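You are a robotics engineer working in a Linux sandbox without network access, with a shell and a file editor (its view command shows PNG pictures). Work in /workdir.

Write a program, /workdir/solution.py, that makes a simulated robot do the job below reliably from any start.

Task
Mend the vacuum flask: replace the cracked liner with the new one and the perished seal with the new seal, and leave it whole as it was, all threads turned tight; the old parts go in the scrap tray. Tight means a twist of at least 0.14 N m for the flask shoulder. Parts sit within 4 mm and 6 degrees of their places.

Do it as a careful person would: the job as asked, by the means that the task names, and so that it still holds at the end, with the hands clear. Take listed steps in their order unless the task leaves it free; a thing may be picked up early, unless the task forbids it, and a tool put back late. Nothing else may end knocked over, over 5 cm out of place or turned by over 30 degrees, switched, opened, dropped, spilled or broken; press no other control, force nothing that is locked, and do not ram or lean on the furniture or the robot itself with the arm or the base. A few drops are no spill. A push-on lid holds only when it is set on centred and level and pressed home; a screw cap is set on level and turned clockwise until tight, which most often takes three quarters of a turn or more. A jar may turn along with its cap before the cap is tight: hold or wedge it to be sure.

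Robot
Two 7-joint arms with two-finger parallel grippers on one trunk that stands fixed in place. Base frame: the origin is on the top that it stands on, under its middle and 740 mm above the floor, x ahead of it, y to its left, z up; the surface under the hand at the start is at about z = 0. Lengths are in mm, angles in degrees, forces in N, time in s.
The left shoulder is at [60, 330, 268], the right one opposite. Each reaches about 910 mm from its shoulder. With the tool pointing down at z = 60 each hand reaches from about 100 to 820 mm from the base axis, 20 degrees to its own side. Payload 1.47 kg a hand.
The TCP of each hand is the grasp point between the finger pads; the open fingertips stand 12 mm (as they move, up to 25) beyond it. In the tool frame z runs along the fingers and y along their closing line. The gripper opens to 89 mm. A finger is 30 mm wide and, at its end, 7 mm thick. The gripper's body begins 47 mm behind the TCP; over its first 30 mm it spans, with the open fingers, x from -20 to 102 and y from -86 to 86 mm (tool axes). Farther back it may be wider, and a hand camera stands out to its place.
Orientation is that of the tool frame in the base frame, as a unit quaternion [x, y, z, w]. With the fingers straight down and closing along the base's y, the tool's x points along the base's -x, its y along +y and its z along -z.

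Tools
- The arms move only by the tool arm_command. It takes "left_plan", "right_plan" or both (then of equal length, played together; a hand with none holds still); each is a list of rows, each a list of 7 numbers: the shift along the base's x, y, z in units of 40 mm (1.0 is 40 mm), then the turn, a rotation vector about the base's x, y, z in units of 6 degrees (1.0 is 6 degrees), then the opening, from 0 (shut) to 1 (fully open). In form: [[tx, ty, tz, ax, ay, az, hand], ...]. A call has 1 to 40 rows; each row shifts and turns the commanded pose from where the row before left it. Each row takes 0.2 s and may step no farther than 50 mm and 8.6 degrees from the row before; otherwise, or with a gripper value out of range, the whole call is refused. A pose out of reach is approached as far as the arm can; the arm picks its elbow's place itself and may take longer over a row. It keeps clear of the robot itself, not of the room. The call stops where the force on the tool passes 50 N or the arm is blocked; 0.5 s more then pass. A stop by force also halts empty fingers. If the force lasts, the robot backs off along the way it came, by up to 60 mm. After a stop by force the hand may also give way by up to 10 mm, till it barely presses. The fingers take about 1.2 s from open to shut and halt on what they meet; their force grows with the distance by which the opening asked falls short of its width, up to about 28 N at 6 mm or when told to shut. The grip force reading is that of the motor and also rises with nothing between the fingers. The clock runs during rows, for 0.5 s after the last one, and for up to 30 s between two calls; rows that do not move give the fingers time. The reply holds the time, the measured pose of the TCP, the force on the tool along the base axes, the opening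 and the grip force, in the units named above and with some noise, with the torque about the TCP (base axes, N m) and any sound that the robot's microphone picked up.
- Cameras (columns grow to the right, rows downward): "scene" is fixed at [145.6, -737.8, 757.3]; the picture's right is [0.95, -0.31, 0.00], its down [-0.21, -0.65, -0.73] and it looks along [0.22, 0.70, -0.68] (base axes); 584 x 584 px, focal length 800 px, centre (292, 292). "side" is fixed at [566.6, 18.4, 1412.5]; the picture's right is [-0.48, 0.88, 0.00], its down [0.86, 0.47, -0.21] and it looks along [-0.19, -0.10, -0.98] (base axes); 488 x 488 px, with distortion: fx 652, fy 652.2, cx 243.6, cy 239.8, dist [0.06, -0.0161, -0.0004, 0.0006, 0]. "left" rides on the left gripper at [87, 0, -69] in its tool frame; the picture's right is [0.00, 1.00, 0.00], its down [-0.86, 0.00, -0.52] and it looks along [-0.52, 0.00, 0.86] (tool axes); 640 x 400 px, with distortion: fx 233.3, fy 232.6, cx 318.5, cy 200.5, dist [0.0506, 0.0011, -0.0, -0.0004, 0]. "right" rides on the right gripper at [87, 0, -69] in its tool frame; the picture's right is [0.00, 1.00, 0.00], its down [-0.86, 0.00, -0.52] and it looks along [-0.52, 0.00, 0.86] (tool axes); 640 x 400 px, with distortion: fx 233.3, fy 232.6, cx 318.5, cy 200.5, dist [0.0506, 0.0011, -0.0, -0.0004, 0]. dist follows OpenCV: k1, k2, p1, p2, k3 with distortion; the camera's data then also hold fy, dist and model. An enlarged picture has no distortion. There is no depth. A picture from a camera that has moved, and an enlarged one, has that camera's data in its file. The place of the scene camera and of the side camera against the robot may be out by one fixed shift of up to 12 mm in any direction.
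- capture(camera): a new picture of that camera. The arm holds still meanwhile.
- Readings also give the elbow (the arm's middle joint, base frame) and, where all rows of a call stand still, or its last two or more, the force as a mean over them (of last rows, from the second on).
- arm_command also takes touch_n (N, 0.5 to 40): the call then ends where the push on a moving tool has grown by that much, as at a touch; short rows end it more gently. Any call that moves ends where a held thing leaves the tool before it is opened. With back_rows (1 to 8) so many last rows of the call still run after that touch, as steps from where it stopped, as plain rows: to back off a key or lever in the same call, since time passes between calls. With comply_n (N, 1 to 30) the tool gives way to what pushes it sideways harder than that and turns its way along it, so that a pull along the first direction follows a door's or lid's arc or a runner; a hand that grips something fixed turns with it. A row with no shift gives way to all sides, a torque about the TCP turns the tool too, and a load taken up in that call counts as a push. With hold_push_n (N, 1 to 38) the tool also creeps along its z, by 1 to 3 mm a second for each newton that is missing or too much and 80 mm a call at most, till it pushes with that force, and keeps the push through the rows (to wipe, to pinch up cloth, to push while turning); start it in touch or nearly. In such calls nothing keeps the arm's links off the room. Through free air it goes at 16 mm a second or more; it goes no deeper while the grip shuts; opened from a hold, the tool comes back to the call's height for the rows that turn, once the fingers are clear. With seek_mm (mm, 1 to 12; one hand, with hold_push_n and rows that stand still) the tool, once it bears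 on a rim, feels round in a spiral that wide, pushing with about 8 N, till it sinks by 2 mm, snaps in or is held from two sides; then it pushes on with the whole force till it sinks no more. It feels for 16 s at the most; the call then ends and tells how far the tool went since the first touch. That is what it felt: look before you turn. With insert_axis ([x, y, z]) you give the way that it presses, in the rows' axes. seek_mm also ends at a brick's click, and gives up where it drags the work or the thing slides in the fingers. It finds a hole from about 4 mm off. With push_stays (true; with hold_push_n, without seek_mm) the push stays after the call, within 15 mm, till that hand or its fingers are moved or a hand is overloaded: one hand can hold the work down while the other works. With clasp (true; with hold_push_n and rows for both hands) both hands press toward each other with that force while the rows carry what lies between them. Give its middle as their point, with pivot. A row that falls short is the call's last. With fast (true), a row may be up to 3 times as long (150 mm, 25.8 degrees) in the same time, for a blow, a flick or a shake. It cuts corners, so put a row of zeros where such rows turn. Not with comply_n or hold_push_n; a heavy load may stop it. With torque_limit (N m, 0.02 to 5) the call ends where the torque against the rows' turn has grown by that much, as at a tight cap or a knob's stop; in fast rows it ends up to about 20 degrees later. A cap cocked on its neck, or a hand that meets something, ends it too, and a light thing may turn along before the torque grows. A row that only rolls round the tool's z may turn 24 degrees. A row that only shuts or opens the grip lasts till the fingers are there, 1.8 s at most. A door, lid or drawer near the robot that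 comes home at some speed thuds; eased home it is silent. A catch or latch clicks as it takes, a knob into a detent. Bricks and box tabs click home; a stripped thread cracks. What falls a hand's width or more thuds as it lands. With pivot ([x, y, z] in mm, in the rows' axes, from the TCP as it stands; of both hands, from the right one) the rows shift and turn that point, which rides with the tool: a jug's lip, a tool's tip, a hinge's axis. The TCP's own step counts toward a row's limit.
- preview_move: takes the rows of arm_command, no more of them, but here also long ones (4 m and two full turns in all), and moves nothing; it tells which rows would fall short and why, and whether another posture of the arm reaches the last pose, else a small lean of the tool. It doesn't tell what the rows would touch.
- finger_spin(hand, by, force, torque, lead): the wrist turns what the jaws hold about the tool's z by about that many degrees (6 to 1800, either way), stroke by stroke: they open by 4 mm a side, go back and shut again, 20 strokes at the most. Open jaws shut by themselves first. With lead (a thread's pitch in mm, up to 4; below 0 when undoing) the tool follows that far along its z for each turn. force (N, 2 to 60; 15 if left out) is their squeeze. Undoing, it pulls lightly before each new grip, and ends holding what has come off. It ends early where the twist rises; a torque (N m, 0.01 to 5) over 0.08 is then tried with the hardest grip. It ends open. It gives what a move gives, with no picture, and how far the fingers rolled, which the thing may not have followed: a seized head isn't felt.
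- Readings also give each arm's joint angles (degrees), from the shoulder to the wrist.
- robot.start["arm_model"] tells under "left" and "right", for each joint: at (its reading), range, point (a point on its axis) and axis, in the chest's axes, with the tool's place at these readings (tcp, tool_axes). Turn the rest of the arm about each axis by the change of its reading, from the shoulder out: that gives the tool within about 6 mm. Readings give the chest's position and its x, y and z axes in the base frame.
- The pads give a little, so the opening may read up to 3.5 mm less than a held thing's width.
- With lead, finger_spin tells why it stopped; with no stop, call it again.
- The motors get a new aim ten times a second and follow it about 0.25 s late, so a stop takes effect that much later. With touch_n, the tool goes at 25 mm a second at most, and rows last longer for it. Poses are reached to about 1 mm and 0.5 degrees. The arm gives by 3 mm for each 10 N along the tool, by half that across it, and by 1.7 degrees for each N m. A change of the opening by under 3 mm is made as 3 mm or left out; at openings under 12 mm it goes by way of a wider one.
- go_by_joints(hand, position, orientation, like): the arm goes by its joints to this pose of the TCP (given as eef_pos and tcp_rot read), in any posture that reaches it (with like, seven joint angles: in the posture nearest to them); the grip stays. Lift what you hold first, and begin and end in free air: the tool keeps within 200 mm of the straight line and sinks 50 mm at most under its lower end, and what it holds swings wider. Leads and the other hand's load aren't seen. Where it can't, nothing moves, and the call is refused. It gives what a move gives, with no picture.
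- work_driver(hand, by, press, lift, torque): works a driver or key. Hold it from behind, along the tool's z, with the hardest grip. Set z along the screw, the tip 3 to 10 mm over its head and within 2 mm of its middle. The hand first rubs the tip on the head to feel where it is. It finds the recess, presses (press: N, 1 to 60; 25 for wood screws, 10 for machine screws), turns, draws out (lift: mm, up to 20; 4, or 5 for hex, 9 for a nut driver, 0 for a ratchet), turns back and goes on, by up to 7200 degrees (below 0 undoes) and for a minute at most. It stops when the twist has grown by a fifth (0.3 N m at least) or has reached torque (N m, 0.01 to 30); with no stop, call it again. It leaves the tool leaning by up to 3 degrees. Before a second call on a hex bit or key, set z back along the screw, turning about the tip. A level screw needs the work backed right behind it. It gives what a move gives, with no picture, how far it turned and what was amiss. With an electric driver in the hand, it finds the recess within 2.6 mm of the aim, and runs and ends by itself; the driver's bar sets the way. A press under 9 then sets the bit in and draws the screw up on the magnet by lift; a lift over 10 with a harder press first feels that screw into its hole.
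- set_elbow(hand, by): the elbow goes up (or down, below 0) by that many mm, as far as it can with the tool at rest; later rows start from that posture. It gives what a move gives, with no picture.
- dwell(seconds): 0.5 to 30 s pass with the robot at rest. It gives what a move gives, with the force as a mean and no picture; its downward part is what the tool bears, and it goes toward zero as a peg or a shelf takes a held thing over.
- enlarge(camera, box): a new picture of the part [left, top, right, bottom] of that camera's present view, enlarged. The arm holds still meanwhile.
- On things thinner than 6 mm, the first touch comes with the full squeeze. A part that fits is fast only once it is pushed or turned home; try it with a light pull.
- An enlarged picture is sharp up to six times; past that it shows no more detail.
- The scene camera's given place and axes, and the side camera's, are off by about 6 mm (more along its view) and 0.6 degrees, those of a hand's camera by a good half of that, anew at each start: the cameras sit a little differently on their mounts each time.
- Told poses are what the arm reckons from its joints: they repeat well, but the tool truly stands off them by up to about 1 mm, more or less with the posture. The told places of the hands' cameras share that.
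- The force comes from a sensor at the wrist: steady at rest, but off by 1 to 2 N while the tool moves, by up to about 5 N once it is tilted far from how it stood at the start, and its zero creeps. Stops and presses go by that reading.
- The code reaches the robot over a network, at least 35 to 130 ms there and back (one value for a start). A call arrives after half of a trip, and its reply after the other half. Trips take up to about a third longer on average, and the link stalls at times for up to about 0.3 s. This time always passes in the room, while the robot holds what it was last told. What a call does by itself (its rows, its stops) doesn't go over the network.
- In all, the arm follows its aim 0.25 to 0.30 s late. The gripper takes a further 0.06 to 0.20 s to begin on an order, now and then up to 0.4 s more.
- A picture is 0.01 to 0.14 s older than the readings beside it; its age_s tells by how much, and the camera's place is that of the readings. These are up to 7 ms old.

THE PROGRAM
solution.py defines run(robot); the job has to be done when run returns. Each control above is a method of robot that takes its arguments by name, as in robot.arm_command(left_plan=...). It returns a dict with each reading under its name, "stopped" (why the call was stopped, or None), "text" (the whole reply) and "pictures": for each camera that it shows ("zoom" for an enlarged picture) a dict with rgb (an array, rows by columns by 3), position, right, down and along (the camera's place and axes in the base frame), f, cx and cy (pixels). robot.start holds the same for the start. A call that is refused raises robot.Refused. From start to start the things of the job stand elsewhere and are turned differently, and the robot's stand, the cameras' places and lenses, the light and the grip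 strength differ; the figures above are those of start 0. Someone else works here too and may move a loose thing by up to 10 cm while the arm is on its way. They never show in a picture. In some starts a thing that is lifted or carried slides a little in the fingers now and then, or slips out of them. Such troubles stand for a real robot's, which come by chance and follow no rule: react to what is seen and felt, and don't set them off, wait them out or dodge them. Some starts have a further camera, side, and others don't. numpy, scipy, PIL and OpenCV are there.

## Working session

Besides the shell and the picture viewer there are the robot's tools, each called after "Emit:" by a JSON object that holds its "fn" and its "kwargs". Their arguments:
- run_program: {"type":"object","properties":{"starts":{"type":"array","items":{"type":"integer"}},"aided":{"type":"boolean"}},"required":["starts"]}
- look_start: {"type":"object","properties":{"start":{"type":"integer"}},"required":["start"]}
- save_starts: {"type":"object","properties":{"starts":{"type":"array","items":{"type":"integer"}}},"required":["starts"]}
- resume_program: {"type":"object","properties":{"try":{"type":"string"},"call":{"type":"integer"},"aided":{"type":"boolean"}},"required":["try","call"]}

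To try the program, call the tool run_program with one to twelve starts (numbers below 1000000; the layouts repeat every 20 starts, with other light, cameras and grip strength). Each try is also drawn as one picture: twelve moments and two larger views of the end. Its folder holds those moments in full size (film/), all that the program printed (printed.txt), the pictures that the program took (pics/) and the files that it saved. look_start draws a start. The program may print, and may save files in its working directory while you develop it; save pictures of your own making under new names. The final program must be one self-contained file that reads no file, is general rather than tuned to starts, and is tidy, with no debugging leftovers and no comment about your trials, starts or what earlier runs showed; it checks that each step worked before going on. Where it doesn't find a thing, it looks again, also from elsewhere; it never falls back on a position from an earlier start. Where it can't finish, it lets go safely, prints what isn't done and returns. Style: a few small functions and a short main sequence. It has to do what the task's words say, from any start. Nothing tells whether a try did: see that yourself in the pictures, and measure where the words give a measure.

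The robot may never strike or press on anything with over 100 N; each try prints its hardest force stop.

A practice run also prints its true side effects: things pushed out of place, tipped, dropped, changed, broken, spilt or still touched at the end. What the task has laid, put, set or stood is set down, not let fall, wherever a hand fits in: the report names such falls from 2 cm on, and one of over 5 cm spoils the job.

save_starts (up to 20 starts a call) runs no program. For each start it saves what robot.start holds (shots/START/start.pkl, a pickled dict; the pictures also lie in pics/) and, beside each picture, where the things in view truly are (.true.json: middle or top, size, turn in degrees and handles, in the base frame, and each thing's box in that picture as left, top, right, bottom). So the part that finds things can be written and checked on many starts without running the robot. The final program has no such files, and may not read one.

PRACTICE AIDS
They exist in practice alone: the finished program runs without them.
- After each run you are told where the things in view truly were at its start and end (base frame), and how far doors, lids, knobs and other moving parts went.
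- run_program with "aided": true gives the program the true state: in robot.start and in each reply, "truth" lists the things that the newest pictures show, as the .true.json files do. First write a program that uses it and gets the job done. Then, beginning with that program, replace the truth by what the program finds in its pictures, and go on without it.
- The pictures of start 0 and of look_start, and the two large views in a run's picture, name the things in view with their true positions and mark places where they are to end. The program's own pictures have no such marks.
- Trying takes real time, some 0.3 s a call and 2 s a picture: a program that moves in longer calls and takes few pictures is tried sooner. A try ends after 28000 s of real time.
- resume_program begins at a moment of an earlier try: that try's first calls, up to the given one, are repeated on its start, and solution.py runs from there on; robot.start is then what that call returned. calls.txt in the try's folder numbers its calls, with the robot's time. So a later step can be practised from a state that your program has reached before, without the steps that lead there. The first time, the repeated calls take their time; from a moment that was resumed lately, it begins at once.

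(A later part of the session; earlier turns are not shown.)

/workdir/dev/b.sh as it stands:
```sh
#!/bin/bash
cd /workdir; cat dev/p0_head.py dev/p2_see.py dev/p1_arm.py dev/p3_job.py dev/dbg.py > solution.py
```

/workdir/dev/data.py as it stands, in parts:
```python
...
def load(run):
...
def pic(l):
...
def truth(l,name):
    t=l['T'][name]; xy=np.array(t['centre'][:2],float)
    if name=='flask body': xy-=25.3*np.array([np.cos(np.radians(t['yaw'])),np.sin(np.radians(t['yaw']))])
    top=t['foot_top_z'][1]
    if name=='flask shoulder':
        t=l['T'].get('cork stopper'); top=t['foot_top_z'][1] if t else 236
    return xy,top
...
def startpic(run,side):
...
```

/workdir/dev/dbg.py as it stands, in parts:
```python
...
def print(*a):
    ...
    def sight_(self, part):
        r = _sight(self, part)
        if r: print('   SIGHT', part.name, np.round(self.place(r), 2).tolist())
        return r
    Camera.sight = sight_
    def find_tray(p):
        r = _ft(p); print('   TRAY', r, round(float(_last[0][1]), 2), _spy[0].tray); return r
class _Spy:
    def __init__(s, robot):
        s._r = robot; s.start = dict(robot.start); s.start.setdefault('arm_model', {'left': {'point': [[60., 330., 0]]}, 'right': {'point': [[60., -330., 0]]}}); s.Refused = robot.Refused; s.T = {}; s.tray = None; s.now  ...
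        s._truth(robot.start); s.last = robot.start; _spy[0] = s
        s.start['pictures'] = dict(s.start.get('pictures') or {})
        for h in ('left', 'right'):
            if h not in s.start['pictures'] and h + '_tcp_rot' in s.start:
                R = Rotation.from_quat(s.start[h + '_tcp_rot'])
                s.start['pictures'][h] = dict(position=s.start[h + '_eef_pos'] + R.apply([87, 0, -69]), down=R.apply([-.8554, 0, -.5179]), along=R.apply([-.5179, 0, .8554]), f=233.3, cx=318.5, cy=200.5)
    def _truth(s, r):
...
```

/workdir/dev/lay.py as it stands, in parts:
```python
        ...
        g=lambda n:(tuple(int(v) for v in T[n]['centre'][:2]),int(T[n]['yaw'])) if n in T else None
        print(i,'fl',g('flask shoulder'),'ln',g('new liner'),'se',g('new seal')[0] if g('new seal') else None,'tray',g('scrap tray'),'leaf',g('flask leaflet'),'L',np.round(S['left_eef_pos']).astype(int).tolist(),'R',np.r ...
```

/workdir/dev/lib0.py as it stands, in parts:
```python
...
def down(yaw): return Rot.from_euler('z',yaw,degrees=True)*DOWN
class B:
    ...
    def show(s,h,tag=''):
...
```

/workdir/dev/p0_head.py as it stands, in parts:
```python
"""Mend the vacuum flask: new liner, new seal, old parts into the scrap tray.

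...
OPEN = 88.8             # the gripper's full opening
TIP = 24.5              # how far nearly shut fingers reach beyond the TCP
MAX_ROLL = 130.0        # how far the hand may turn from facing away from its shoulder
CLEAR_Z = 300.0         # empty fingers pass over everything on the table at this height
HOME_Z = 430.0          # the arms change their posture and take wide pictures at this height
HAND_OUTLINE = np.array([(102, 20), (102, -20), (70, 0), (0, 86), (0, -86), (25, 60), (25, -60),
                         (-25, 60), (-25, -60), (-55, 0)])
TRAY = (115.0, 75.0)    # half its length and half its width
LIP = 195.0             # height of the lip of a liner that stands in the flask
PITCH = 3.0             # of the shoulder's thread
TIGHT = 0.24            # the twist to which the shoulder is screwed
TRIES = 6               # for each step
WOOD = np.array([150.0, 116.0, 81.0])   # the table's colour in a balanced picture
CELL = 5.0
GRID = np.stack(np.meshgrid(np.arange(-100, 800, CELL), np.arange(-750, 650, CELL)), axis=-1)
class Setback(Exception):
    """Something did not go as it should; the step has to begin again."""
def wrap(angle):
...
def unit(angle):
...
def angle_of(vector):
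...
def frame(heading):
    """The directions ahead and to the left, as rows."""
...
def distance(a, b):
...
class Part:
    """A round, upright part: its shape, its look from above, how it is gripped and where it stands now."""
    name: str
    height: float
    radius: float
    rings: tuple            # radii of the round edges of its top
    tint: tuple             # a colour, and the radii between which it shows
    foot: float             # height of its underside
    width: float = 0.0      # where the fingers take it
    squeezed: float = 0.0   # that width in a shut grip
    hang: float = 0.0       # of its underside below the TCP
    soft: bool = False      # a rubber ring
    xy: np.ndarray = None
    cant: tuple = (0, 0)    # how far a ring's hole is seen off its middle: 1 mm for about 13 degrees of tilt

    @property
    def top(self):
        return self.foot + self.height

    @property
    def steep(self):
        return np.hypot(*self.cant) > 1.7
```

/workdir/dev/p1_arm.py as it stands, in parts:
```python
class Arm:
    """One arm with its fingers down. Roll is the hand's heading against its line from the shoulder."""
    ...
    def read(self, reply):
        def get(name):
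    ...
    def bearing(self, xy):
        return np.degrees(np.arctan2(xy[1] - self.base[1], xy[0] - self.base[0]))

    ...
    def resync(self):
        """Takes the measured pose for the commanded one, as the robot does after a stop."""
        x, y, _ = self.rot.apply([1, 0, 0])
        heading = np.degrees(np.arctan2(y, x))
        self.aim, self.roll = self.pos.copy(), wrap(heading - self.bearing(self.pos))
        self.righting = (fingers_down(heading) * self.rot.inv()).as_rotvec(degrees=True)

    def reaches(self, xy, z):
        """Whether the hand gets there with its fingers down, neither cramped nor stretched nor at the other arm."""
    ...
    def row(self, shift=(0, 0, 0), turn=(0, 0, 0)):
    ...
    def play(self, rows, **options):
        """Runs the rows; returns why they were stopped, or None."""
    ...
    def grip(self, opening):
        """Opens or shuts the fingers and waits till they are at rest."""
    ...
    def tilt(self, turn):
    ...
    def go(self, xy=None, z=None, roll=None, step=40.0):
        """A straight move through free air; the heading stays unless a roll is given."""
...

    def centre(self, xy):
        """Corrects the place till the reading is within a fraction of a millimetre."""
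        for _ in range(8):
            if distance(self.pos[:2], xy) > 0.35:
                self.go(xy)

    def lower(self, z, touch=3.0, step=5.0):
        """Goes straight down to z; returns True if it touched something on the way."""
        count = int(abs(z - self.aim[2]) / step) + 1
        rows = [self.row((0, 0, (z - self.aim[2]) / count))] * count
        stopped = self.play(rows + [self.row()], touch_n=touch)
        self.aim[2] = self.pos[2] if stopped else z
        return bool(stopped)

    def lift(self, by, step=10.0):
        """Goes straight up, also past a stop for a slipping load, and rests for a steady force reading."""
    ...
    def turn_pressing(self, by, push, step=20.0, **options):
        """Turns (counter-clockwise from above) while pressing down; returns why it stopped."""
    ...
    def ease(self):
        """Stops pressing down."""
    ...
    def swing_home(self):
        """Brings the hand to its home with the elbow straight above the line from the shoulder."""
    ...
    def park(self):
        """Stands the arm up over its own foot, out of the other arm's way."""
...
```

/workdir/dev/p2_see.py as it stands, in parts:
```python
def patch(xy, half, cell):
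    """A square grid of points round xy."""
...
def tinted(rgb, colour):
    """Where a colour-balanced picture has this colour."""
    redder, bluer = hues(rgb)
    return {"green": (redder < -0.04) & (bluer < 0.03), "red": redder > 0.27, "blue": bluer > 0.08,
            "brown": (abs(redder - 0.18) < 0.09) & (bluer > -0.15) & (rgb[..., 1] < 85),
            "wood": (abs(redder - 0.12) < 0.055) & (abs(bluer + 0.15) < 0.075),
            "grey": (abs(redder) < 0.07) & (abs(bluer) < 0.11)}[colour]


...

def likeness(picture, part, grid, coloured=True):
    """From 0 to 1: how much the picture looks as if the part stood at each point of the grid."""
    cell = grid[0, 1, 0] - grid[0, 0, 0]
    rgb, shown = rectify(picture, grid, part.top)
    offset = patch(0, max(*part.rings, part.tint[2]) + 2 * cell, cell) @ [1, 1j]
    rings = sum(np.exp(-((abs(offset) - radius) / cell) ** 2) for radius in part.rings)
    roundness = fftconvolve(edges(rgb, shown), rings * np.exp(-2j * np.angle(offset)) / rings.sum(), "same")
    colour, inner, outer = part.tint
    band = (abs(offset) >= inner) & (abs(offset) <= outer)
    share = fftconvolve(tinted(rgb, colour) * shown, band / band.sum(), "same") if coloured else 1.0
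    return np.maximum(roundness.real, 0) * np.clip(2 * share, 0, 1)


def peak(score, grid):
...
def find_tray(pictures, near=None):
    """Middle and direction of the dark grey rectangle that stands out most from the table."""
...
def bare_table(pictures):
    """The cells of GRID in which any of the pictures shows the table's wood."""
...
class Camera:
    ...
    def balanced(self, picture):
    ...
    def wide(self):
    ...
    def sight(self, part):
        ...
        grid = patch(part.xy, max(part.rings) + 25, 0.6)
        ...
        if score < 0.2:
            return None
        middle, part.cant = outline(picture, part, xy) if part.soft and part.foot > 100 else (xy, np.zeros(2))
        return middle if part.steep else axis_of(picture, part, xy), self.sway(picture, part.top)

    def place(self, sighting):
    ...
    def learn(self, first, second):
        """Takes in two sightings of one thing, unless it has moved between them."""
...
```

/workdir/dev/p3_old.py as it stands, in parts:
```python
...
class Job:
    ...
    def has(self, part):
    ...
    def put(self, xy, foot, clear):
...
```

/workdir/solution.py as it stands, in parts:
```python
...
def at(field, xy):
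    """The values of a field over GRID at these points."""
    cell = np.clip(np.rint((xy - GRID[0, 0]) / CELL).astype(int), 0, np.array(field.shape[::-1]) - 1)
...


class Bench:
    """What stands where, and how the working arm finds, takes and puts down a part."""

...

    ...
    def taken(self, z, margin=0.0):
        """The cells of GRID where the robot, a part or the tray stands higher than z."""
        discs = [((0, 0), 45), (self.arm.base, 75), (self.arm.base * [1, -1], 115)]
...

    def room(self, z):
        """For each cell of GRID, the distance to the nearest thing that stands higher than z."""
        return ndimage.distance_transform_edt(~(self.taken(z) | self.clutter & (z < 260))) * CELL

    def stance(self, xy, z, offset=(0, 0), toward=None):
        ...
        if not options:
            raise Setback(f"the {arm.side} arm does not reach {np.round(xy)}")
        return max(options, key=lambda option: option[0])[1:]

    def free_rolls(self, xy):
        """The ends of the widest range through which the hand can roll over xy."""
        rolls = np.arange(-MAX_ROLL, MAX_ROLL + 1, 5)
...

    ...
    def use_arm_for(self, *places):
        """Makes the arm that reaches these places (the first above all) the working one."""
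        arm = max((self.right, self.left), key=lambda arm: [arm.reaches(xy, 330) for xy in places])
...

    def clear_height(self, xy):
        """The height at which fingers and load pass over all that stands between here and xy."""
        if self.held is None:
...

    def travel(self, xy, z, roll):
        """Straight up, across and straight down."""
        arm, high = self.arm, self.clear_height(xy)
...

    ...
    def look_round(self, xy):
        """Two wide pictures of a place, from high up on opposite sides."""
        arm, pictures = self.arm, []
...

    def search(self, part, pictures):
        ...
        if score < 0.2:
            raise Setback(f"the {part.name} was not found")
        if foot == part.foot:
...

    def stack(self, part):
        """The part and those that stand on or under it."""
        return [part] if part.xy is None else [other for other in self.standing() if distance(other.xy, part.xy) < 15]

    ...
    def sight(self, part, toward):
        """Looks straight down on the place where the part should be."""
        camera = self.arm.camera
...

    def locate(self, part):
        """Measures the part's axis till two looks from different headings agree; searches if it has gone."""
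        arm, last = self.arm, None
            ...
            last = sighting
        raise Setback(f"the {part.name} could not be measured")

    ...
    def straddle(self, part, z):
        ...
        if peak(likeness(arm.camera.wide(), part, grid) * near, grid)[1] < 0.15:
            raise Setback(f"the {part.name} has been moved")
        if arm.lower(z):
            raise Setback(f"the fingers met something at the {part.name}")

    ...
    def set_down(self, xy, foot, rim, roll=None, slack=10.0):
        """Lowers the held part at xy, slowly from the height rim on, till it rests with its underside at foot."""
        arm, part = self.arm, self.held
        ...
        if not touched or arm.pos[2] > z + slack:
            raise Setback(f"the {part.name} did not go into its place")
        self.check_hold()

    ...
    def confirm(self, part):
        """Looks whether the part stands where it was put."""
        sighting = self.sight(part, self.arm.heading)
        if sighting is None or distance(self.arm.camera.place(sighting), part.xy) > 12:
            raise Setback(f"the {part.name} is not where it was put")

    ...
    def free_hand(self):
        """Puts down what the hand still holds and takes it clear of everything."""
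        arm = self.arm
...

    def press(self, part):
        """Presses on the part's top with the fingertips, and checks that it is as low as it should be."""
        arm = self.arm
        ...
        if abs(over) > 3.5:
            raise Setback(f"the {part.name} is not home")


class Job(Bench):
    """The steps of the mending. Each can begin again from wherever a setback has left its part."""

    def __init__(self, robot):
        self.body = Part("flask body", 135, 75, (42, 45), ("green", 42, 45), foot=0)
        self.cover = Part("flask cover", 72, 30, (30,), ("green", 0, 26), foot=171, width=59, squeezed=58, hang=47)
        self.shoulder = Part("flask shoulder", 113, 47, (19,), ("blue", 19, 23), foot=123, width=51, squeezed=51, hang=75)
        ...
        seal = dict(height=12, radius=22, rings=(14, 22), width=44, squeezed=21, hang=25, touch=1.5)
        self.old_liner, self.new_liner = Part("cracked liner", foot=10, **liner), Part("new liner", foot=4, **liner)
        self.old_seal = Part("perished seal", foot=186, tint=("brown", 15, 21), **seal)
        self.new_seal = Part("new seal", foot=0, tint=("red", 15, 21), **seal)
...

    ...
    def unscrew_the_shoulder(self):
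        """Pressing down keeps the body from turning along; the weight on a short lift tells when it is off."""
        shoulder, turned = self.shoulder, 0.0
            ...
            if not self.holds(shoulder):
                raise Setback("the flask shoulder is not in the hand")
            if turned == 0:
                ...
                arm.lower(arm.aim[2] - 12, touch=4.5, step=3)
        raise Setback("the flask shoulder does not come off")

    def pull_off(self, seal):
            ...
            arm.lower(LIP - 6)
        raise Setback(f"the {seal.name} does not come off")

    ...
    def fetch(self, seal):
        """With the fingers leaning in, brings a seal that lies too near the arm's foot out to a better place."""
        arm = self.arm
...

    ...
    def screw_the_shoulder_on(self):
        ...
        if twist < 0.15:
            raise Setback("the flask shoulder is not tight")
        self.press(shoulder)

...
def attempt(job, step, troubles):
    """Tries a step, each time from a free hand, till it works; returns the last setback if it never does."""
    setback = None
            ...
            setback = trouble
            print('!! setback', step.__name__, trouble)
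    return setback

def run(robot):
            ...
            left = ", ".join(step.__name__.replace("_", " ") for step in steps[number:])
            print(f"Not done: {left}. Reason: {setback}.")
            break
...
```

```bash
cd /workdir; cp dev/p3_job.py dev/p3_old.py; python - <<'EOF'
s=open('dev/p2_see.py').read()
s=s.replace('''def likeness(picture, part, grid, coloured=True):
    """From 0 to 1: how much the picture looks as if the part stood at each point of the grid."""''','''def likeness(picture, part, grid, uncoloured=0.0):
    """From 0 to 1: how much the picture looks as if the part stood at each point of the grid.
    Uncoloured is what its round edges count for where its colour doesn't show."""''')
s=s.replace('''    share = fftconvolve(tinted(rgb, colour) * shown, band / band.sum(), "same") if coloured else 1.0
    return np.maximum(roundness.real, 0) * np.clip(2 * share, 0, 1)''','''    share = fftconvolve(tinted(rgb, colour) * shown, band / band.sum(), "same")
    return np.maximum(roundness.real, 0) * np.clip(2 * share, uncoloured, 1)''')
s=s.replace('''            "grey": (abs(redder) < 0.07) & (abs(bluer) < 0.11)}[colour]''','''            "grey": (abs(redder) < 0.07) & (abs(bluer) < 0.11) | (rgb.max(axis=-1) < 35)}[colour]''')
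open('dev/p2_see.py','w').write(s)
s=open('dev/p0_head.py').read()
s=s.replace('''    @property
    def steep(self):''','''    @property
    def cocked(self):
        return np.hypot(*self.cant) > 0.55

    @property
    def steep(self):''').replace("TRIES = 6 ","TRIES = 8 ")
s=s.replace('''    foot: float             # height of its underside
''','''    seat: float             # height of its underside in the flask
''').replace('''    xy: np.ndarray = None
''','''    xy: np.ndarray = None
    foot: float = 0.0       # height of its underside now
''')
s=s.replace('''    @property
    def cocked(self):''','''    @property
    def seated(self):
        return self.foot == self.seat

    @property
    def cocked(self):''')
open('dev/p0_head.py','w').write(s)
s=open('dev/p2_see.py').read()
s=s.replace("if part.soft and part.foot > 100 else","if part.soft and part.seated else")
open('dev/p2_see.py','w').write(s)
s=open('dev/p1_arm.py').read()
a=s.index("    def centre(self, xy):"); b=s.index("    def lower(self")
s=s[:a]+s[b:]
s=s.replace("return np.degrees(np.arctan2(xy[1] - self.base[1], xy[0] - self.base[0]))","return angle_of(xy[:2] - self.base)")
s=s.replace('''        x, y, _ = self.rot.apply([1, 0, 0])
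        heading = np.degrees(np.arctan2(y, x))
''','''        heading = angle_of(self.rot.apply([1, 0, 0]))
''')
open('dev/p1_arm.py','w').write(s)
EOF
cat > dev/p3_job.py <<'EOF'


def at(field, xy):
    """The values of a field over GRID at these points."""
    cell = np.clip(np.rint((xy - GRID[0, 0]) / CELL).astype(int), 0, np.array(field.shape[::-1]) - 1)
    return field[cell[..., 1], cell[..., 0]]


class Bench:
    """What stands where, and how the working arm finds, takes and puts down a part."""

    def __init__(self, robot, parts):
        self.right, self.left = Arm(robot, "right"), Arm(robot, "left")
        self.arm, self.parts, self.held = self.right, parts, None
        self.tray, self.tray_angle = None, 0.0
        self.clutter = np.zeros(GRID.shape[:2], bool)

    def standing(self):
        return [part for part in self.parts if part.xy is not None and part is not self.held]

    def stack(self, part):
        """The part and those that stand on or under it."""
        return [part] if part.xy is None else [other for other in self.standing() if distance(other.xy, part.xy) < 15]

    def move(self, part, xy):
        for other in self.stack(part):
            other.xy = xy

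    def outside_tray(self, xy):
        """How far these points lie beyond the tray's rim; below 0 inside it."""
        return np.max(abs((xy - self.tray) @ frame(self.tray_angle).T) - TRAY, axis=-1)

    # Room for the hand

    def taken(self, z, margin=0.0):
        """The cells of GRID where the robot, a part or the tray stands higher than z."""
        discs = [((0, 0), 45), (self.arm.base, 75), (self.arm.base * [1, -1], 115)]
        discs += [(part.xy, part.radius) for part in self.standing() if part.top > z]
        taken = np.any([distance(GRID, xy) < radius + margin for xy, radius in discs], axis=0)
        return taken | (self.outside_tray(GRID) < margin) if z < 35 else taken

    def room(self, z):
        """For each cell of GRID, the distance to the nearest thing that stands higher than z."""
        return ndimage.distance_transform_edt(~(self.taken(z) | self.clutter & (z < 260))) * CELL

    def stance(self, xy, z, offset=(0, 0), toward=None, line=None):
        """A place and roll with room for the hand and its point at offset over xy.
        As far as it can, the hand heads toward one angle, or either way along a line."""
        arm, room, options = self.arm, self.room(z + 40), []
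        for heading in range(0, 360, 10):
            tcp = xy - offset @ frame(heading)
            roll = wrap(heading - arm.bearing(tcp))
            if abs(roll) <= MAX_ROLL - 10 and arm.reaches(tcp, z):
                gap = at(room, tcp + HAND_OUTLINE @ frame(heading)).min()
                turn = abs(roll if toward is None else wrap(heading - toward))
                askew = 0 if line is None else abs(wrap(2 * (heading - line))) / 2
                options.append((3 * min(gap, 30) + min(gap, 50) - 0.1 * turn - askew, tcp, roll))
        if not options:
            raise Setback(f"the {arm.side} arm does not reach {np.round(xy)}")
        return max(options, key=lambda option: option[0])[1:]

    def free_rolls(self, xy):
        """The ends of the widest range through which the hand can roll over xy."""
        rolls = np.arange(-MAX_ROLL, MAX_ROLL + 1, 5)
        gaps = at(self.room(CLEAR_Z), xy + 100 * unit(self.arm.bearing(xy) + rolls))
        runs, _ = ndimage.label(gaps > 40)
        return rolls[runs == np.argmax(np.bincount(runs)[1:]) + 1][[0, -1]]

    def parking_spot(self, near):
        """A bare spot in easy reach, not far from near, with room all round for the hand."""
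        outward = GRID - self.arm.base
        far = distance(GRID, self.arm.base) + 1e-6
        wrist = at(self.room(170), GRID - 110 * outward / far[..., None])
        score = np.minimum(self.room(0), 115) + np.minimum(wrist, 60) - 0.1 * distance(GRID, near)
        score -= 0.3 * np.maximum(abs(far - 430), 100)
        score[(abs(far - 420) > 140) | (distance(GRID, self.arm.base * [1, -1]) < 300)] = -np.inf
        return peak(score, GRID)[0]

    # Moving

    def use_arm_for(self, *places):
        """Makes the arm that reaches these places (the first above all) the working one."""
        arm = max((self.right, self.left), key=lambda arm: [arm.reaches(xy, 330) for xy in places])
        self.travel(self.arm.home, HOME_Z, 0)
        if arm is not self.arm:
            self.arm.park()
            self.arm = arm
        arm.swing_home()

    def clear_height(self, xy):
        """The height at which fingers and load pass over all that stands between here and xy."""
        if self.held is None:
            return CLEAR_Z
        way = np.linspace(self.arm.aim[:2], xy, 30)
        tops = [part.top for part in self.standing()
                if distance(way, part.xy).min() < part.radius + self.held.radius + 25]
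        return max(CLEAR_Z, max(tops, default=0) + self.held.hang + 15)

    def travel(self, xy, z, roll):
        """Straight up, across and straight down."""
        arm, high = self.arm, self.clear_height(xy)
        if arm.aim[2] < high:
            arm.go(z=high, step=25)
        arm.go(xy, max(z, high), roll, step=40)
        if z < high:
            arm.go(z=z, step=30)

    # Finding

    def look_round(self, xy):
        """Two wide pictures of a place, from high up on opposite sides."""
        arm, pictures = self.arm, []
        bearing, out = arm.bearing(xy), np.clip(distance(xy, arm.base), 280, 500)
        for roll in (90, -90) if arm.roll > 0 else (-90, 90):
            tcp, roll = self.stance(arm.base + out * unit(bearing), HOME_Z, (-60, 0), bearing + roll)
            self.travel(tcp, HOME_Z, roll)
            pictures.append(arm.camera.wide())
        return pictures

    def search(self, part, pictures, feet=None):
        """Finds the part roughly, trying it on the table, in the flask and at the height where it last stood."""
        grid, found = patch([350, -50], 480, 2.0), []
        for foot in feet or {0, part.seat, part.foot}:
            others = [other for other in self.standing() if other not in self.stack(part) and not other.seated]
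            likely = np.all([distance(grid, other.xy) > 35 for other in others], axis=0)
            if part.xy is not None:
                likely = likely / (1 + (distance(grid, part.xy) / 200) ** 4)
            scores = [likeness(picture, replace(part, foot=foot), grid) for picture in pictures]
            score = np.sum(np.square(ndimage.maximum_filter(scores, (1, 5, 5))), axis=0)
            found.append((*peak(ndimage.uniform_filter(score, 3) * likely, grid), foot))
        xy, score, foot = max(found, key=lambda place: place[1])
        if score < 0.2:
            raise Setback(f"the {part.name} was not found")
        if foot == part.foot:
            self.move(part, xy)
        part.xy, part.foot = xy, foot

    def sight(self, part, toward):
        """Looks straight down on the place where the part should be."""
        camera = self.arm.camera
        z = max(self.clear_height(part.xy), part.top + max(170, 7 * max(part.rings)) - camera.above)
        tcp, roll = self.stance(part.xy, z, [camera.ahead, 0] - camera.error[:2], toward)
        self.travel(tcp, z, roll)
        return camera.sight(part)

    def locate(self, part):
        """Measures the part's axis till two looks from different headings agree; searches if it has gone."""
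        arm, last = self.arm, None
        for _ in range(7):
            sighting = self.sight(part, arm.heading + 180 if last else arm.bearing(part.xy) + 80 * np.sign(arm.roll + 1))
            if sighting is None:
                self.search(part, self.look_round(part.xy))
            elif last is None:
                self.move(part, arm.camera.place(sighting))
            else:
                arm.camera.learn(last, sighting)
                first, second = arm.camera.place(last), arm.camera.place(sighting)
                settled = distance(first, second) < 1.5 and distance(second, part.xy) < 4
                self.move(part, (first + second) / 2 if settled else second)
                if settled:
                    return
            last = sighting
        raise Setback(f"the {part.name} could not be measured")

    def locate_tray(self, pictures=None):
        self.tray, angle = find_tray(pictures or self.look_round(self.tray), None if pictures else self.tray)
        self.tray_angle += wrap(2 * (angle - self.tray_angle)) / 2

    def confirm(self, part):
        """Looks whether the part stands where it was put."""
        sighting = self.sight(part, self.arm.heading)
        if sighting is None or distance(self.arm.camera.place(sighting), part.xy) > 12:
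            raise Setback(f"the {part.name} is not where it was put")

    # Handling

    def straddle(self, part, z, shift=0.0, line=None):
        """Brings the open fingers down to z on both sides of the located part, if it is still there."""
        arm = self.arm
        arm.opening = part.width + 22
        xy, roll = self.stance(part.xy + shift, z, line=line)
        self.travel(xy, part.top + 30, roll)
        grid = patch(part.xy, 130, 1.0)
        score = likeness(arm.camera.wide(), part, grid, uncoloured=0.5)
        print('   THERE', part.name, round(score[distance(grid, part.xy) < 25].max() / score.max(), 2), round(score.max(), 2))
        if score[distance(grid, part.xy) < 25].max() < 0.8 * score.max():
            raise Setback(f"the {part.name} has been moved")
        if arm.lower(z):
            raise Setback(f"the fingers met something at the {part.name}")

    def holds(self, part):
        return abs(self.arm.width - part.squeezed) < 6 and self.arm.squeeze > 8

    def check_hold(self):
        if not self.holds(self.held):
            raise Setback(f"the {self.held.name} is not in the hand")

    def grasp(self, part):
        self.arm.grip(0)
        self.held = part
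        self.check_hold()
        self.arm.lift(15, step=5)
        self.check_hold()

    def take(self, part):
        self.locate(part)
        self.straddle(part, part.foot + part.hang)
        self.grasp(part)

    def set_down(self, xy, foot, rim, roll=None, slack=10.0):
        """Lowers the held part at xy, slowly from the height rim on, till it rests with its underside at foot."""
        arm, part = self.arm, self.held
        z = foot + part.hang
        self.travel(xy, rim + part.hang + 15, self.stance(xy, z)[1] if roll is None else roll)
        self.check_hold()
        touched = arm.lower(z + 8, 2.5) or arm.lower(z - 8, 1.5 if part.soft else 2.5, step=2)
        if not touched or arm.pos[2] > z + slack:
            raise Setback(f"the {part.name} did not go into its place")
        self.check_hold()

    def let_go(self, foot):
        arm, part = self.arm, self.held
        part.xy, part.foot, self.held = arm.aim[:2].copy(), foot, None
        arm.grip(part.width + 16)
        arm.go(z=max(part.top + 45, arm.aim[2]), step=20)

    def set_aside(self):
        self.set_down(self.parking_spot(self.parts[0].xy), 0, 0)
        self.let_go(0)

    def free_hand(self):
        """Puts down what the hand still holds and takes it clear of everything."""
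        arm = self.arm
        arm.play([arm.row()])
        if self.held and self.holds(self.held):
            self.set_aside()
        elif self.held and distance(arm.pos[:2], self.held.xy) > 25:
            self.held.xy, self.held.foot = arm.pos[:2].copy(), 0
        self.held = None
        arm.grip(min(max(arm.opening, arm.width + 16), OPEN))
        arm.go(z=max(arm.aim[2], CLEAR_Z), step=25)

    def press(self, part):
        """Presses on the part's top with the fingertips, and checks that it is as low as it should be."""
        arm = self.arm
        arm.opening = 28
        self.travel(part.xy, part.top + 45, self.stance(part.xy, part.top + TIP)[1])
        arm.lower(part.top + TIP - 5, touch=6, step=2)
        over = arm.pos[2] - TIP - part.top
        print('   PRESS', part.name, round(over, 1), arm.push)
        arm.go(z=arm.aim[2] + 20)
        if abs(over) > 3.5:
            raise Setback(f"the {part.name} is not home")


class Job(Bench):
    """The steps of the mending. Each can begin again from wherever a setback has left its part."""

    def __init__(self, robot):
        self.body = Part("flask body", 135, 75, (42, 45), ("green", 42, 45), seat=0)
        self.cover = Part("flask cover", 72, 30, (30,), ("green", 0, 26), seat=171, width=59, squeezed=58, hang=47)
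        self.shoulder = Part("flask shoulder", 113, 47, (19,), ("blue", 19, 23), seat=123, width=51, squeezed=51, hang=75)
        self.old_liner = Part("cracked liner", 185, 39, (14, 17.5), ("grey", 0, 12), seat=10, width=36, squeezed=36, hang=179)
        self.old_seal = Part("perished seal", 12, 22, (14, 22), ("brown", 15, 21), seat=186, width=44, squeezed=21, hang=25,
                             soft=True)
        self.new_liner = replace(self.old_liner, name="new liner", foot=4)
        self.new_seal = replace(self.old_seal, name="new seal", tint=("red", 15, 21))
        self.carton = Part("liner carton", 50, 60, (), (), seat=None)
        self.flask = [self.body, self.old_liner, self.old_seal, self.shoulder, self.cover]
        super().__init__(robot, self.flask + [self.new_liner, self.new_seal, self.carton])

    def find_the_parts(self):
        self.left.park()
        self.right.swing_home()
        jitter = np.random.default_rng().uniform(-40, 40, 2) if self.tray is not None else 0
        self.tray = np.array([330.0, 70.0])
        for part in self.parts:
            part.xy = None
        pictures = self.look_round(np.add([350, -230], jitter)) + self.look_round(self.tray + jitter)
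        self.locate_tray(pictures)
        for part, foot in ((self.cover, self.cover.seat), (self.new_liner, 4), (self.new_seal, 0)):
            self.search(part, pictures, [foot])
        for part in self.flask:
            part.xy, part.foot = self.cover.xy, part.seat
        self.carton.xy = self.new_liner.xy
        self.clutter = ndimage.binary_opening(~bare_table(pictures) & ~self.taken(0, 20), np.ones((9, 9)))

    def take_the_cover_off(self):
        self.use_arm_for(self.cover.xy)
        self.take(self.cover)
        self.set_aside()
        self.confirm(self.cover)

    def regrip(self, z, roll):
        self.arm.grip(self.shoulder.width + 12)
        self.arm.go(z=z)
        self.arm.go(roll=roll)
        self.arm.grip(0)

    def unscrew_the_shoulder(self):
        """Pressing down keeps the body from turning along; the weight on a short lift tells when it is off."""
        shoulder, turned = self.shoulder, 0.0
        if not shoulder.seated:
            return
        self.use_arm_for(shoulder.xy)
        arm, z = self.arm, shoulder.foot + shoulder.hang
        self.locate(shoulder)
        self.straddle(shoulder, z)
        empty, (first, last) = arm.push, self.free_rolls(shoulder.xy)
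        while turned < 1500:
            self.regrip(z + min(turned * PITCH / 360, 7), first)
            if not self.holds(shoulder):
                raise Setback("the flask shoulder is not in the hand")
            if turned == 0:
                arm.turn_pressing(16, 28, step=4)
            stopped = arm.turn_pressing(last - arm.roll, 16, step=16, torque_limit=0.08)
            turned += arm.roll - first
            arm.ease()
            if stopped or turned > 700:
                arm.lift(8, step=4)
                print('   UNSCREW', turned, stopped, arm.push - empty)
                if arm.push > empty - 2.4:
                    self.grasp(shoulder)
                    self.set_aside()
                    return self.confirm(shoulder)
                arm.lower(arm.aim[2] - 12, touch=4.5, step=3)
        raise Setback("the flask shoulder does not come off")

    def slide_up(self, pinch):
        """A light pinch slides a seal up onto the liner's lip; squeezed any lower, it clamps the liner.
        Returns whether the seal has come up, without the liner."""
        arm, empty = self.arm, self.arm.push
        for opening in (pinch, pinch, pinch, 38):
            arm.grip(opening)
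            arm.lift(8.4, step=3)
            print('   PULL', opening, arm.pos[2], arm.width, arm.squeeze, round(arm.push - empty, 1))
            if arm.push < empty - 1.3:
                arm.lower(LIP - 10)
                return False
        return arm.width < 39.5 and arm.squeeze < 5

    def pull_off(self, seal):
        """Takes a seal off the liner; a cocked one by the two sides that are level with each other."""
        for pinch in (42.0, 41.6, 42.3, 41.2):
            self.locate(seal)
            if not seal.seated:
                return self.take(seal)
            self.straddle(seal, LIP - 6, line=angle_of(seal.cant) if seal.cocked else None)
            if self.slide_up(pinch):
                return self.grasp(seal)
            self.arm.grip(64)
        raise Setback(f"the {seal.name} does not come off")

    def scrap(self, part, along):
        self.use_arm_for(part.xy, self.tray + along * unit(self.tray_angle))
        self.locate_tray()
        if part.soft and part.seated:
            self.pull_off(part)
        else:
            self.take(part)
        self.set_down(self.tray + along * unit(self.tray_angle), 4, 35)
        self.let_go(4)
        self.confirm(part)
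        self.locate_tray()
        if self.outside_tray(part.xy) > 0:
            raise Setback(f"the {part.name} is not in the tray")

    def scrap_the_seal(self):
        self.scrap(self.old_seal, 45)

    def scrap_the_liner(self):
        self.scrap(self.old_liner, -45)

    def fit_the_liner(self):
        liner = self.new_liner
        self.use_arm_for(liner.xy, self.body.xy)
        self.take(liner)
        self.locate(self.body)
        self.set_down(self.body.xy, liner.seat, self.body.top)
        self.let_go(liner.seat)
        self.confirm(liner)

    def fetch(self, seal):
        """With the fingers leaning in, brings a seal that lies too near the arm's foot out to a better place."""
        arm = self.arm
        self.locate(seal)
        bearing = arm.bearing(seal.xy)
        lean = np.clip(np.arcsin((235 - distance(seal.xy, arm.base)) / 247), 0.0, 0.5)
        xy, z = seal.xy + 19 * np.sin(lean) * unit(bearing), 25.5 * np.cos(lean) + 15 * np.sin(lean)
        spot, arm.opening = self.parking_spot(self.body.xy), 75
        self.travel(arm.base + 240 * unit(bearing), CLEAR_Z, 0)
        arm.play(arm.tilt(np.r_[np.degrees(lean) * unit(bearing + 90), 0]))
        try:
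            arm.go(xy)
            arm.go(z=z + 30, step=25)
            arm.lower(z)
            self.grasp(seal)
            self.travel(spot, z + 15, 0)
            arm.lower(z - 2, 1.5, step=2)
            self.let_go(0)
        finally:
            arm.go(arm.base + max(distance(arm.aim[:2], arm.base), 160) * unit(arm.bearing(arm.aim)), CLEAR_Z, step=25)
            arm.go(arm.base + 280 * unit(arm.bearing(arm.aim)))
            arm.resync()

    def lay_on(self, seal, liner):
        """Lets the squeezed seal spring round on the liner's lip, with the fingers down beside it as walls."""
        arm = self.arm
        self.take(seal)
        self.locate(liner)
        self.set_down(liner.xy, LIP, LIP)
        arm.grip(40)
        for _ in range(2):
            arm.lower(LIP + 4, touch=5, step=3)
        arm.grip(45)
        self.let_go(seal.seat)

    def level(self, seal):
        """Pushes a cocked seal from its low side till it drops over the liner's neck; returns whether it has."""
        for _ in range(4):
            self.locate(seal)
            print('   CANT', np.hypot(*seal.cant).round(2), angle_of(seal.cant).round())
            if not seal.seated or seal.steep or not seal.cocked:
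                break
            low = angle_of(seal.cant)
            self.straddle(seal, LIP + 5, shift=-5 * unit(low), line=low + 90)
            self.arm.grip(seal.width)
            self.arm.grip(64)
        return seal.seated and not seal.cocked

    def fit_the_seal(self):
        seal = self.new_seal
        self.use_arm_for(seal.xy, self.body.xy)
        if seal.seated and not self.level(seal):
            self.pull_off(seal)
            self.set_aside()
        if not seal.seated:
            if distance(seal.xy, self.arm.base) < 230:
                self.fetch(seal)
            self.lay_on(seal, self.new_liner)
            if not self.level(seal):
                raise Setback("the new seal does not sit level")
        self.press(seal)

    def screw_down(self, first, last):
        """Screws the held shoulder down till the twist rises, then tight in small turns; returns the twist."""
        arm, turned = self.arm, 0.0
        while turned < 1400:
            stopped = arm.turn_pressing(last - first, 16, step=12, torque_limit=0.08)
            turned += first - arm.roll
            print('   SCREW', turned, arm.pos, arm.twist, stopped)
            if not stopped or arm.roll - last < 40:
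                arm.ease()
                self.regrip(arm.aim[2], first)
            if stopped:
                break
        for _ in range(20):
            arm.turn_pressing(-2, 28, step=1.5)
            arm.play([arm.row()] * 3)
            print('   TIGHT', arm.roll, arm.twist, arm.push)
            if arm.twist > TIGHT:
                break
        return arm.twist

    def screw_the_shoulder_on(self):
        shoulder, seal = self.shoulder, self.new_seal
        self.unscrew_the_shoulder()
        if seal.cocked or not seal.seated:
            self.fit_the_seal()
        self.use_arm_for(shoulder.xy, self.body.xy)
        self.take(shoulder)
        self.locate(seal)
        if seal.cocked or not seal.seated:
            raise Setback("the new seal has left its seat")
        last, first = self.free_rolls(self.body.xy)
        self.set_down(self.body.xy, shoulder.seat + 6, seal.top, first, slack=30)
        shoulder.xy, shoulder.foot, self.held = self.body.xy, shoulder.seat, None
        twist = self.screw_down(first, last)
        self.arm.ease()
        self.arm.grip(shoulder.width + 16)
        if twist < 0.17:
            raise Setback("the flask shoulder is not tight")
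        self.press(shoulder)

    def put_the_cover_on(self):
        cover = self.cover
        self.use_arm_for(cover.xy, self.shoulder.xy)
        self.take(cover)
        self.locate(self.shoulder)
        self.set_down(self.shoulder.xy, cover.seat, self.shoulder.top)
        self.let_go(cover.seat)
        self.press(cover)
        self.confirm(cover)


def attempt(job, step, troubles):
    """Tries a step, each time from a free hand, till it works; returns the last setback if it never does."""
    setback = None
    for _ in range(TRIES):
        try:
            if setback:
                job.free_hand()
            return step()
        except troubles as trouble:
            setback = trouble
            print('!! setback', step.__name__, trouble)
    return setback


def run(robot):
    job, troubles = Job(robot), (Setback, robot.Refused)
    steps = [job.find_the_parts, job.take_the_cover_off, job.unscrew_the_shoulder, job.scrap_the_seal,
             job.scrap_the_liner, job.fit_the_liner, job.fit_the_seal, job.screw_the_shoulder_on, job.put_the_cover_on]
    for number, step in enumerate(steps):
        print('STEP', step.__name__)
        setback = attempt(job, step, troubles)
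        if setback:
            left = ", ".join(step.__name__.replace("_", " ") for step in steps[number:])
            print(f"Not done: {left}. Reason: {setback}.")
            break
    attempt(job, job.free_hand, troubles)
EOF
python - <<'EOF'
s=open('/workdir/dev/dbg.py').read()
s=s.replace("""    def find_tray(p):
        r = _ft(p);""","""    def find_tray(p, near=None):
        r = _ft(p, near);""")
s=s.replace("print('   SIGHT', part.name, np.round(self.place(r), 2).tolist())","print('   SIGHT', part.name, np.round(self.place(r), 2).tolist(), np.round(part.cant, 2).tolist() if part.soft else '')")
s=s.replace("f=233.3, cx=318.5, cy=200.5)","f=233.3, cx=318.5, cy=200.5, right=R.apply([0, 1, 0]), rgb=np.ones((400, 640, 3)) * globals().get('WOODS', {}).get(h, WOOD))")
open('/workdir/dev/dbg.py','w').write(s)
EOF
dev/b.sh; python -c "
import ast;ast.parse(open('solution.py').read())"; cat > dev/t21.py <<'EOF'
import sys,glob,json,pickle; sys.path.insert(0,'dev')
from data import *
exec(''.join(open(f'dev/{f}.py').read() for f in ('p0_head','p2_see','p1_arm','p3_job')))
np.set_printoptions(precision=1,suppress=True,linewidth=220)
tiles=[]
for s in sys.argv[1:]:
    run='runs/'+s; L=load(run)
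    class R: start=pickle.load(open(f"shots/{int(s.split('start')[1])%20}/start.pkl",'rb'))
    R.start['pictures']['right']=startpic(run,'right')
    job=Job(R); job.left.park=job.right.swing_home=lambda:None
    P=[job.right.camera.balanced(pic(l)) for l in L[:4]]; it=iter((P[:2],P[2:])); job.look_round=lambda xy:next(it)
    job.find_the_parts(); T=L[3]['T']
    print(s,job.tray-T['tray']['top'][:2],job.tray_angle,[p.xy-T[p.name]['centre'][:2] for p in (job.cover,job.new_liner,job.new_seal)])
    im=np.zeros(GRID.shape[:2]+(3,),np.uint8); im[bare_table(P)]=(80,116,150); im[job.clutter]=(0,0,255); im[job.taken(0)]=(0,200,0)
    for p in (job.cover,job.shoulder):
        job.held=p; p.xy=job.parking_spot(job.body.xy); p.foot=0; job.held=None; im[distance(GRID,p.xy)<p.radius]=(255,255,0)
    tiles.append(im[::-1].copy())
n=5; tiles+= [tiles[0]*0]*(-len(tiles)%n)
cv2.imwrite('/tmp/m.png',cv2.resize(np.vstack([np.hstack(tiles[i:i+n]) for i in range(0,len(tiles),n)]),None,fx=1.5,fy=1.5))
EOF
python dev/t21.py 033_start{0,1,2,3,4,5,7,9,10,11}
```

```text
033_start0 [7. 5.] -5.0 [array([ 2., -1.]), array([3., 1.]), array([ 3., -2.])]
033_start1 [2. 0.] -5.0 [array([1., 3.]), array([-3.,  2.]), array([-1., -1.])]
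033_start2 [7. 0.] -5.0 [array([ 4., -2.]), array([-1., -1.]), array([ 3., -2.])]
033_start3 [2. 5.] -5.0 [array([0., 3.]), array([-1.,  3.]), array([-4., -1.])]
033_start4 [7. 0.] -5.0 [array([ 0., -2.]), array([-3., -4.]), array([-2.,  1.])]
033_start5 [ 7. -5.] 0.0 [array([  9., -11.]), array([1., 3.]), array([ 0., -3.])]
033_start7 [2. 5.] 0.0 [array([ 1., -2.]), array([-1.,  3.]), array([-2.,  1.])]
033_start9 [ 7. 10.] -5.0 [array([3., 0.]), array([ 4., -1.]), array([2., 1.])]
033_start10 [7. 5.] -5.0 [array([-2.,  0.]), array([2., 1.]), array([0., 0.])]
033_start11 [7. 0.] 5.0 [array([ 1., -2.]), array([-13.,   8.]), array([-11.,   3.])]
```

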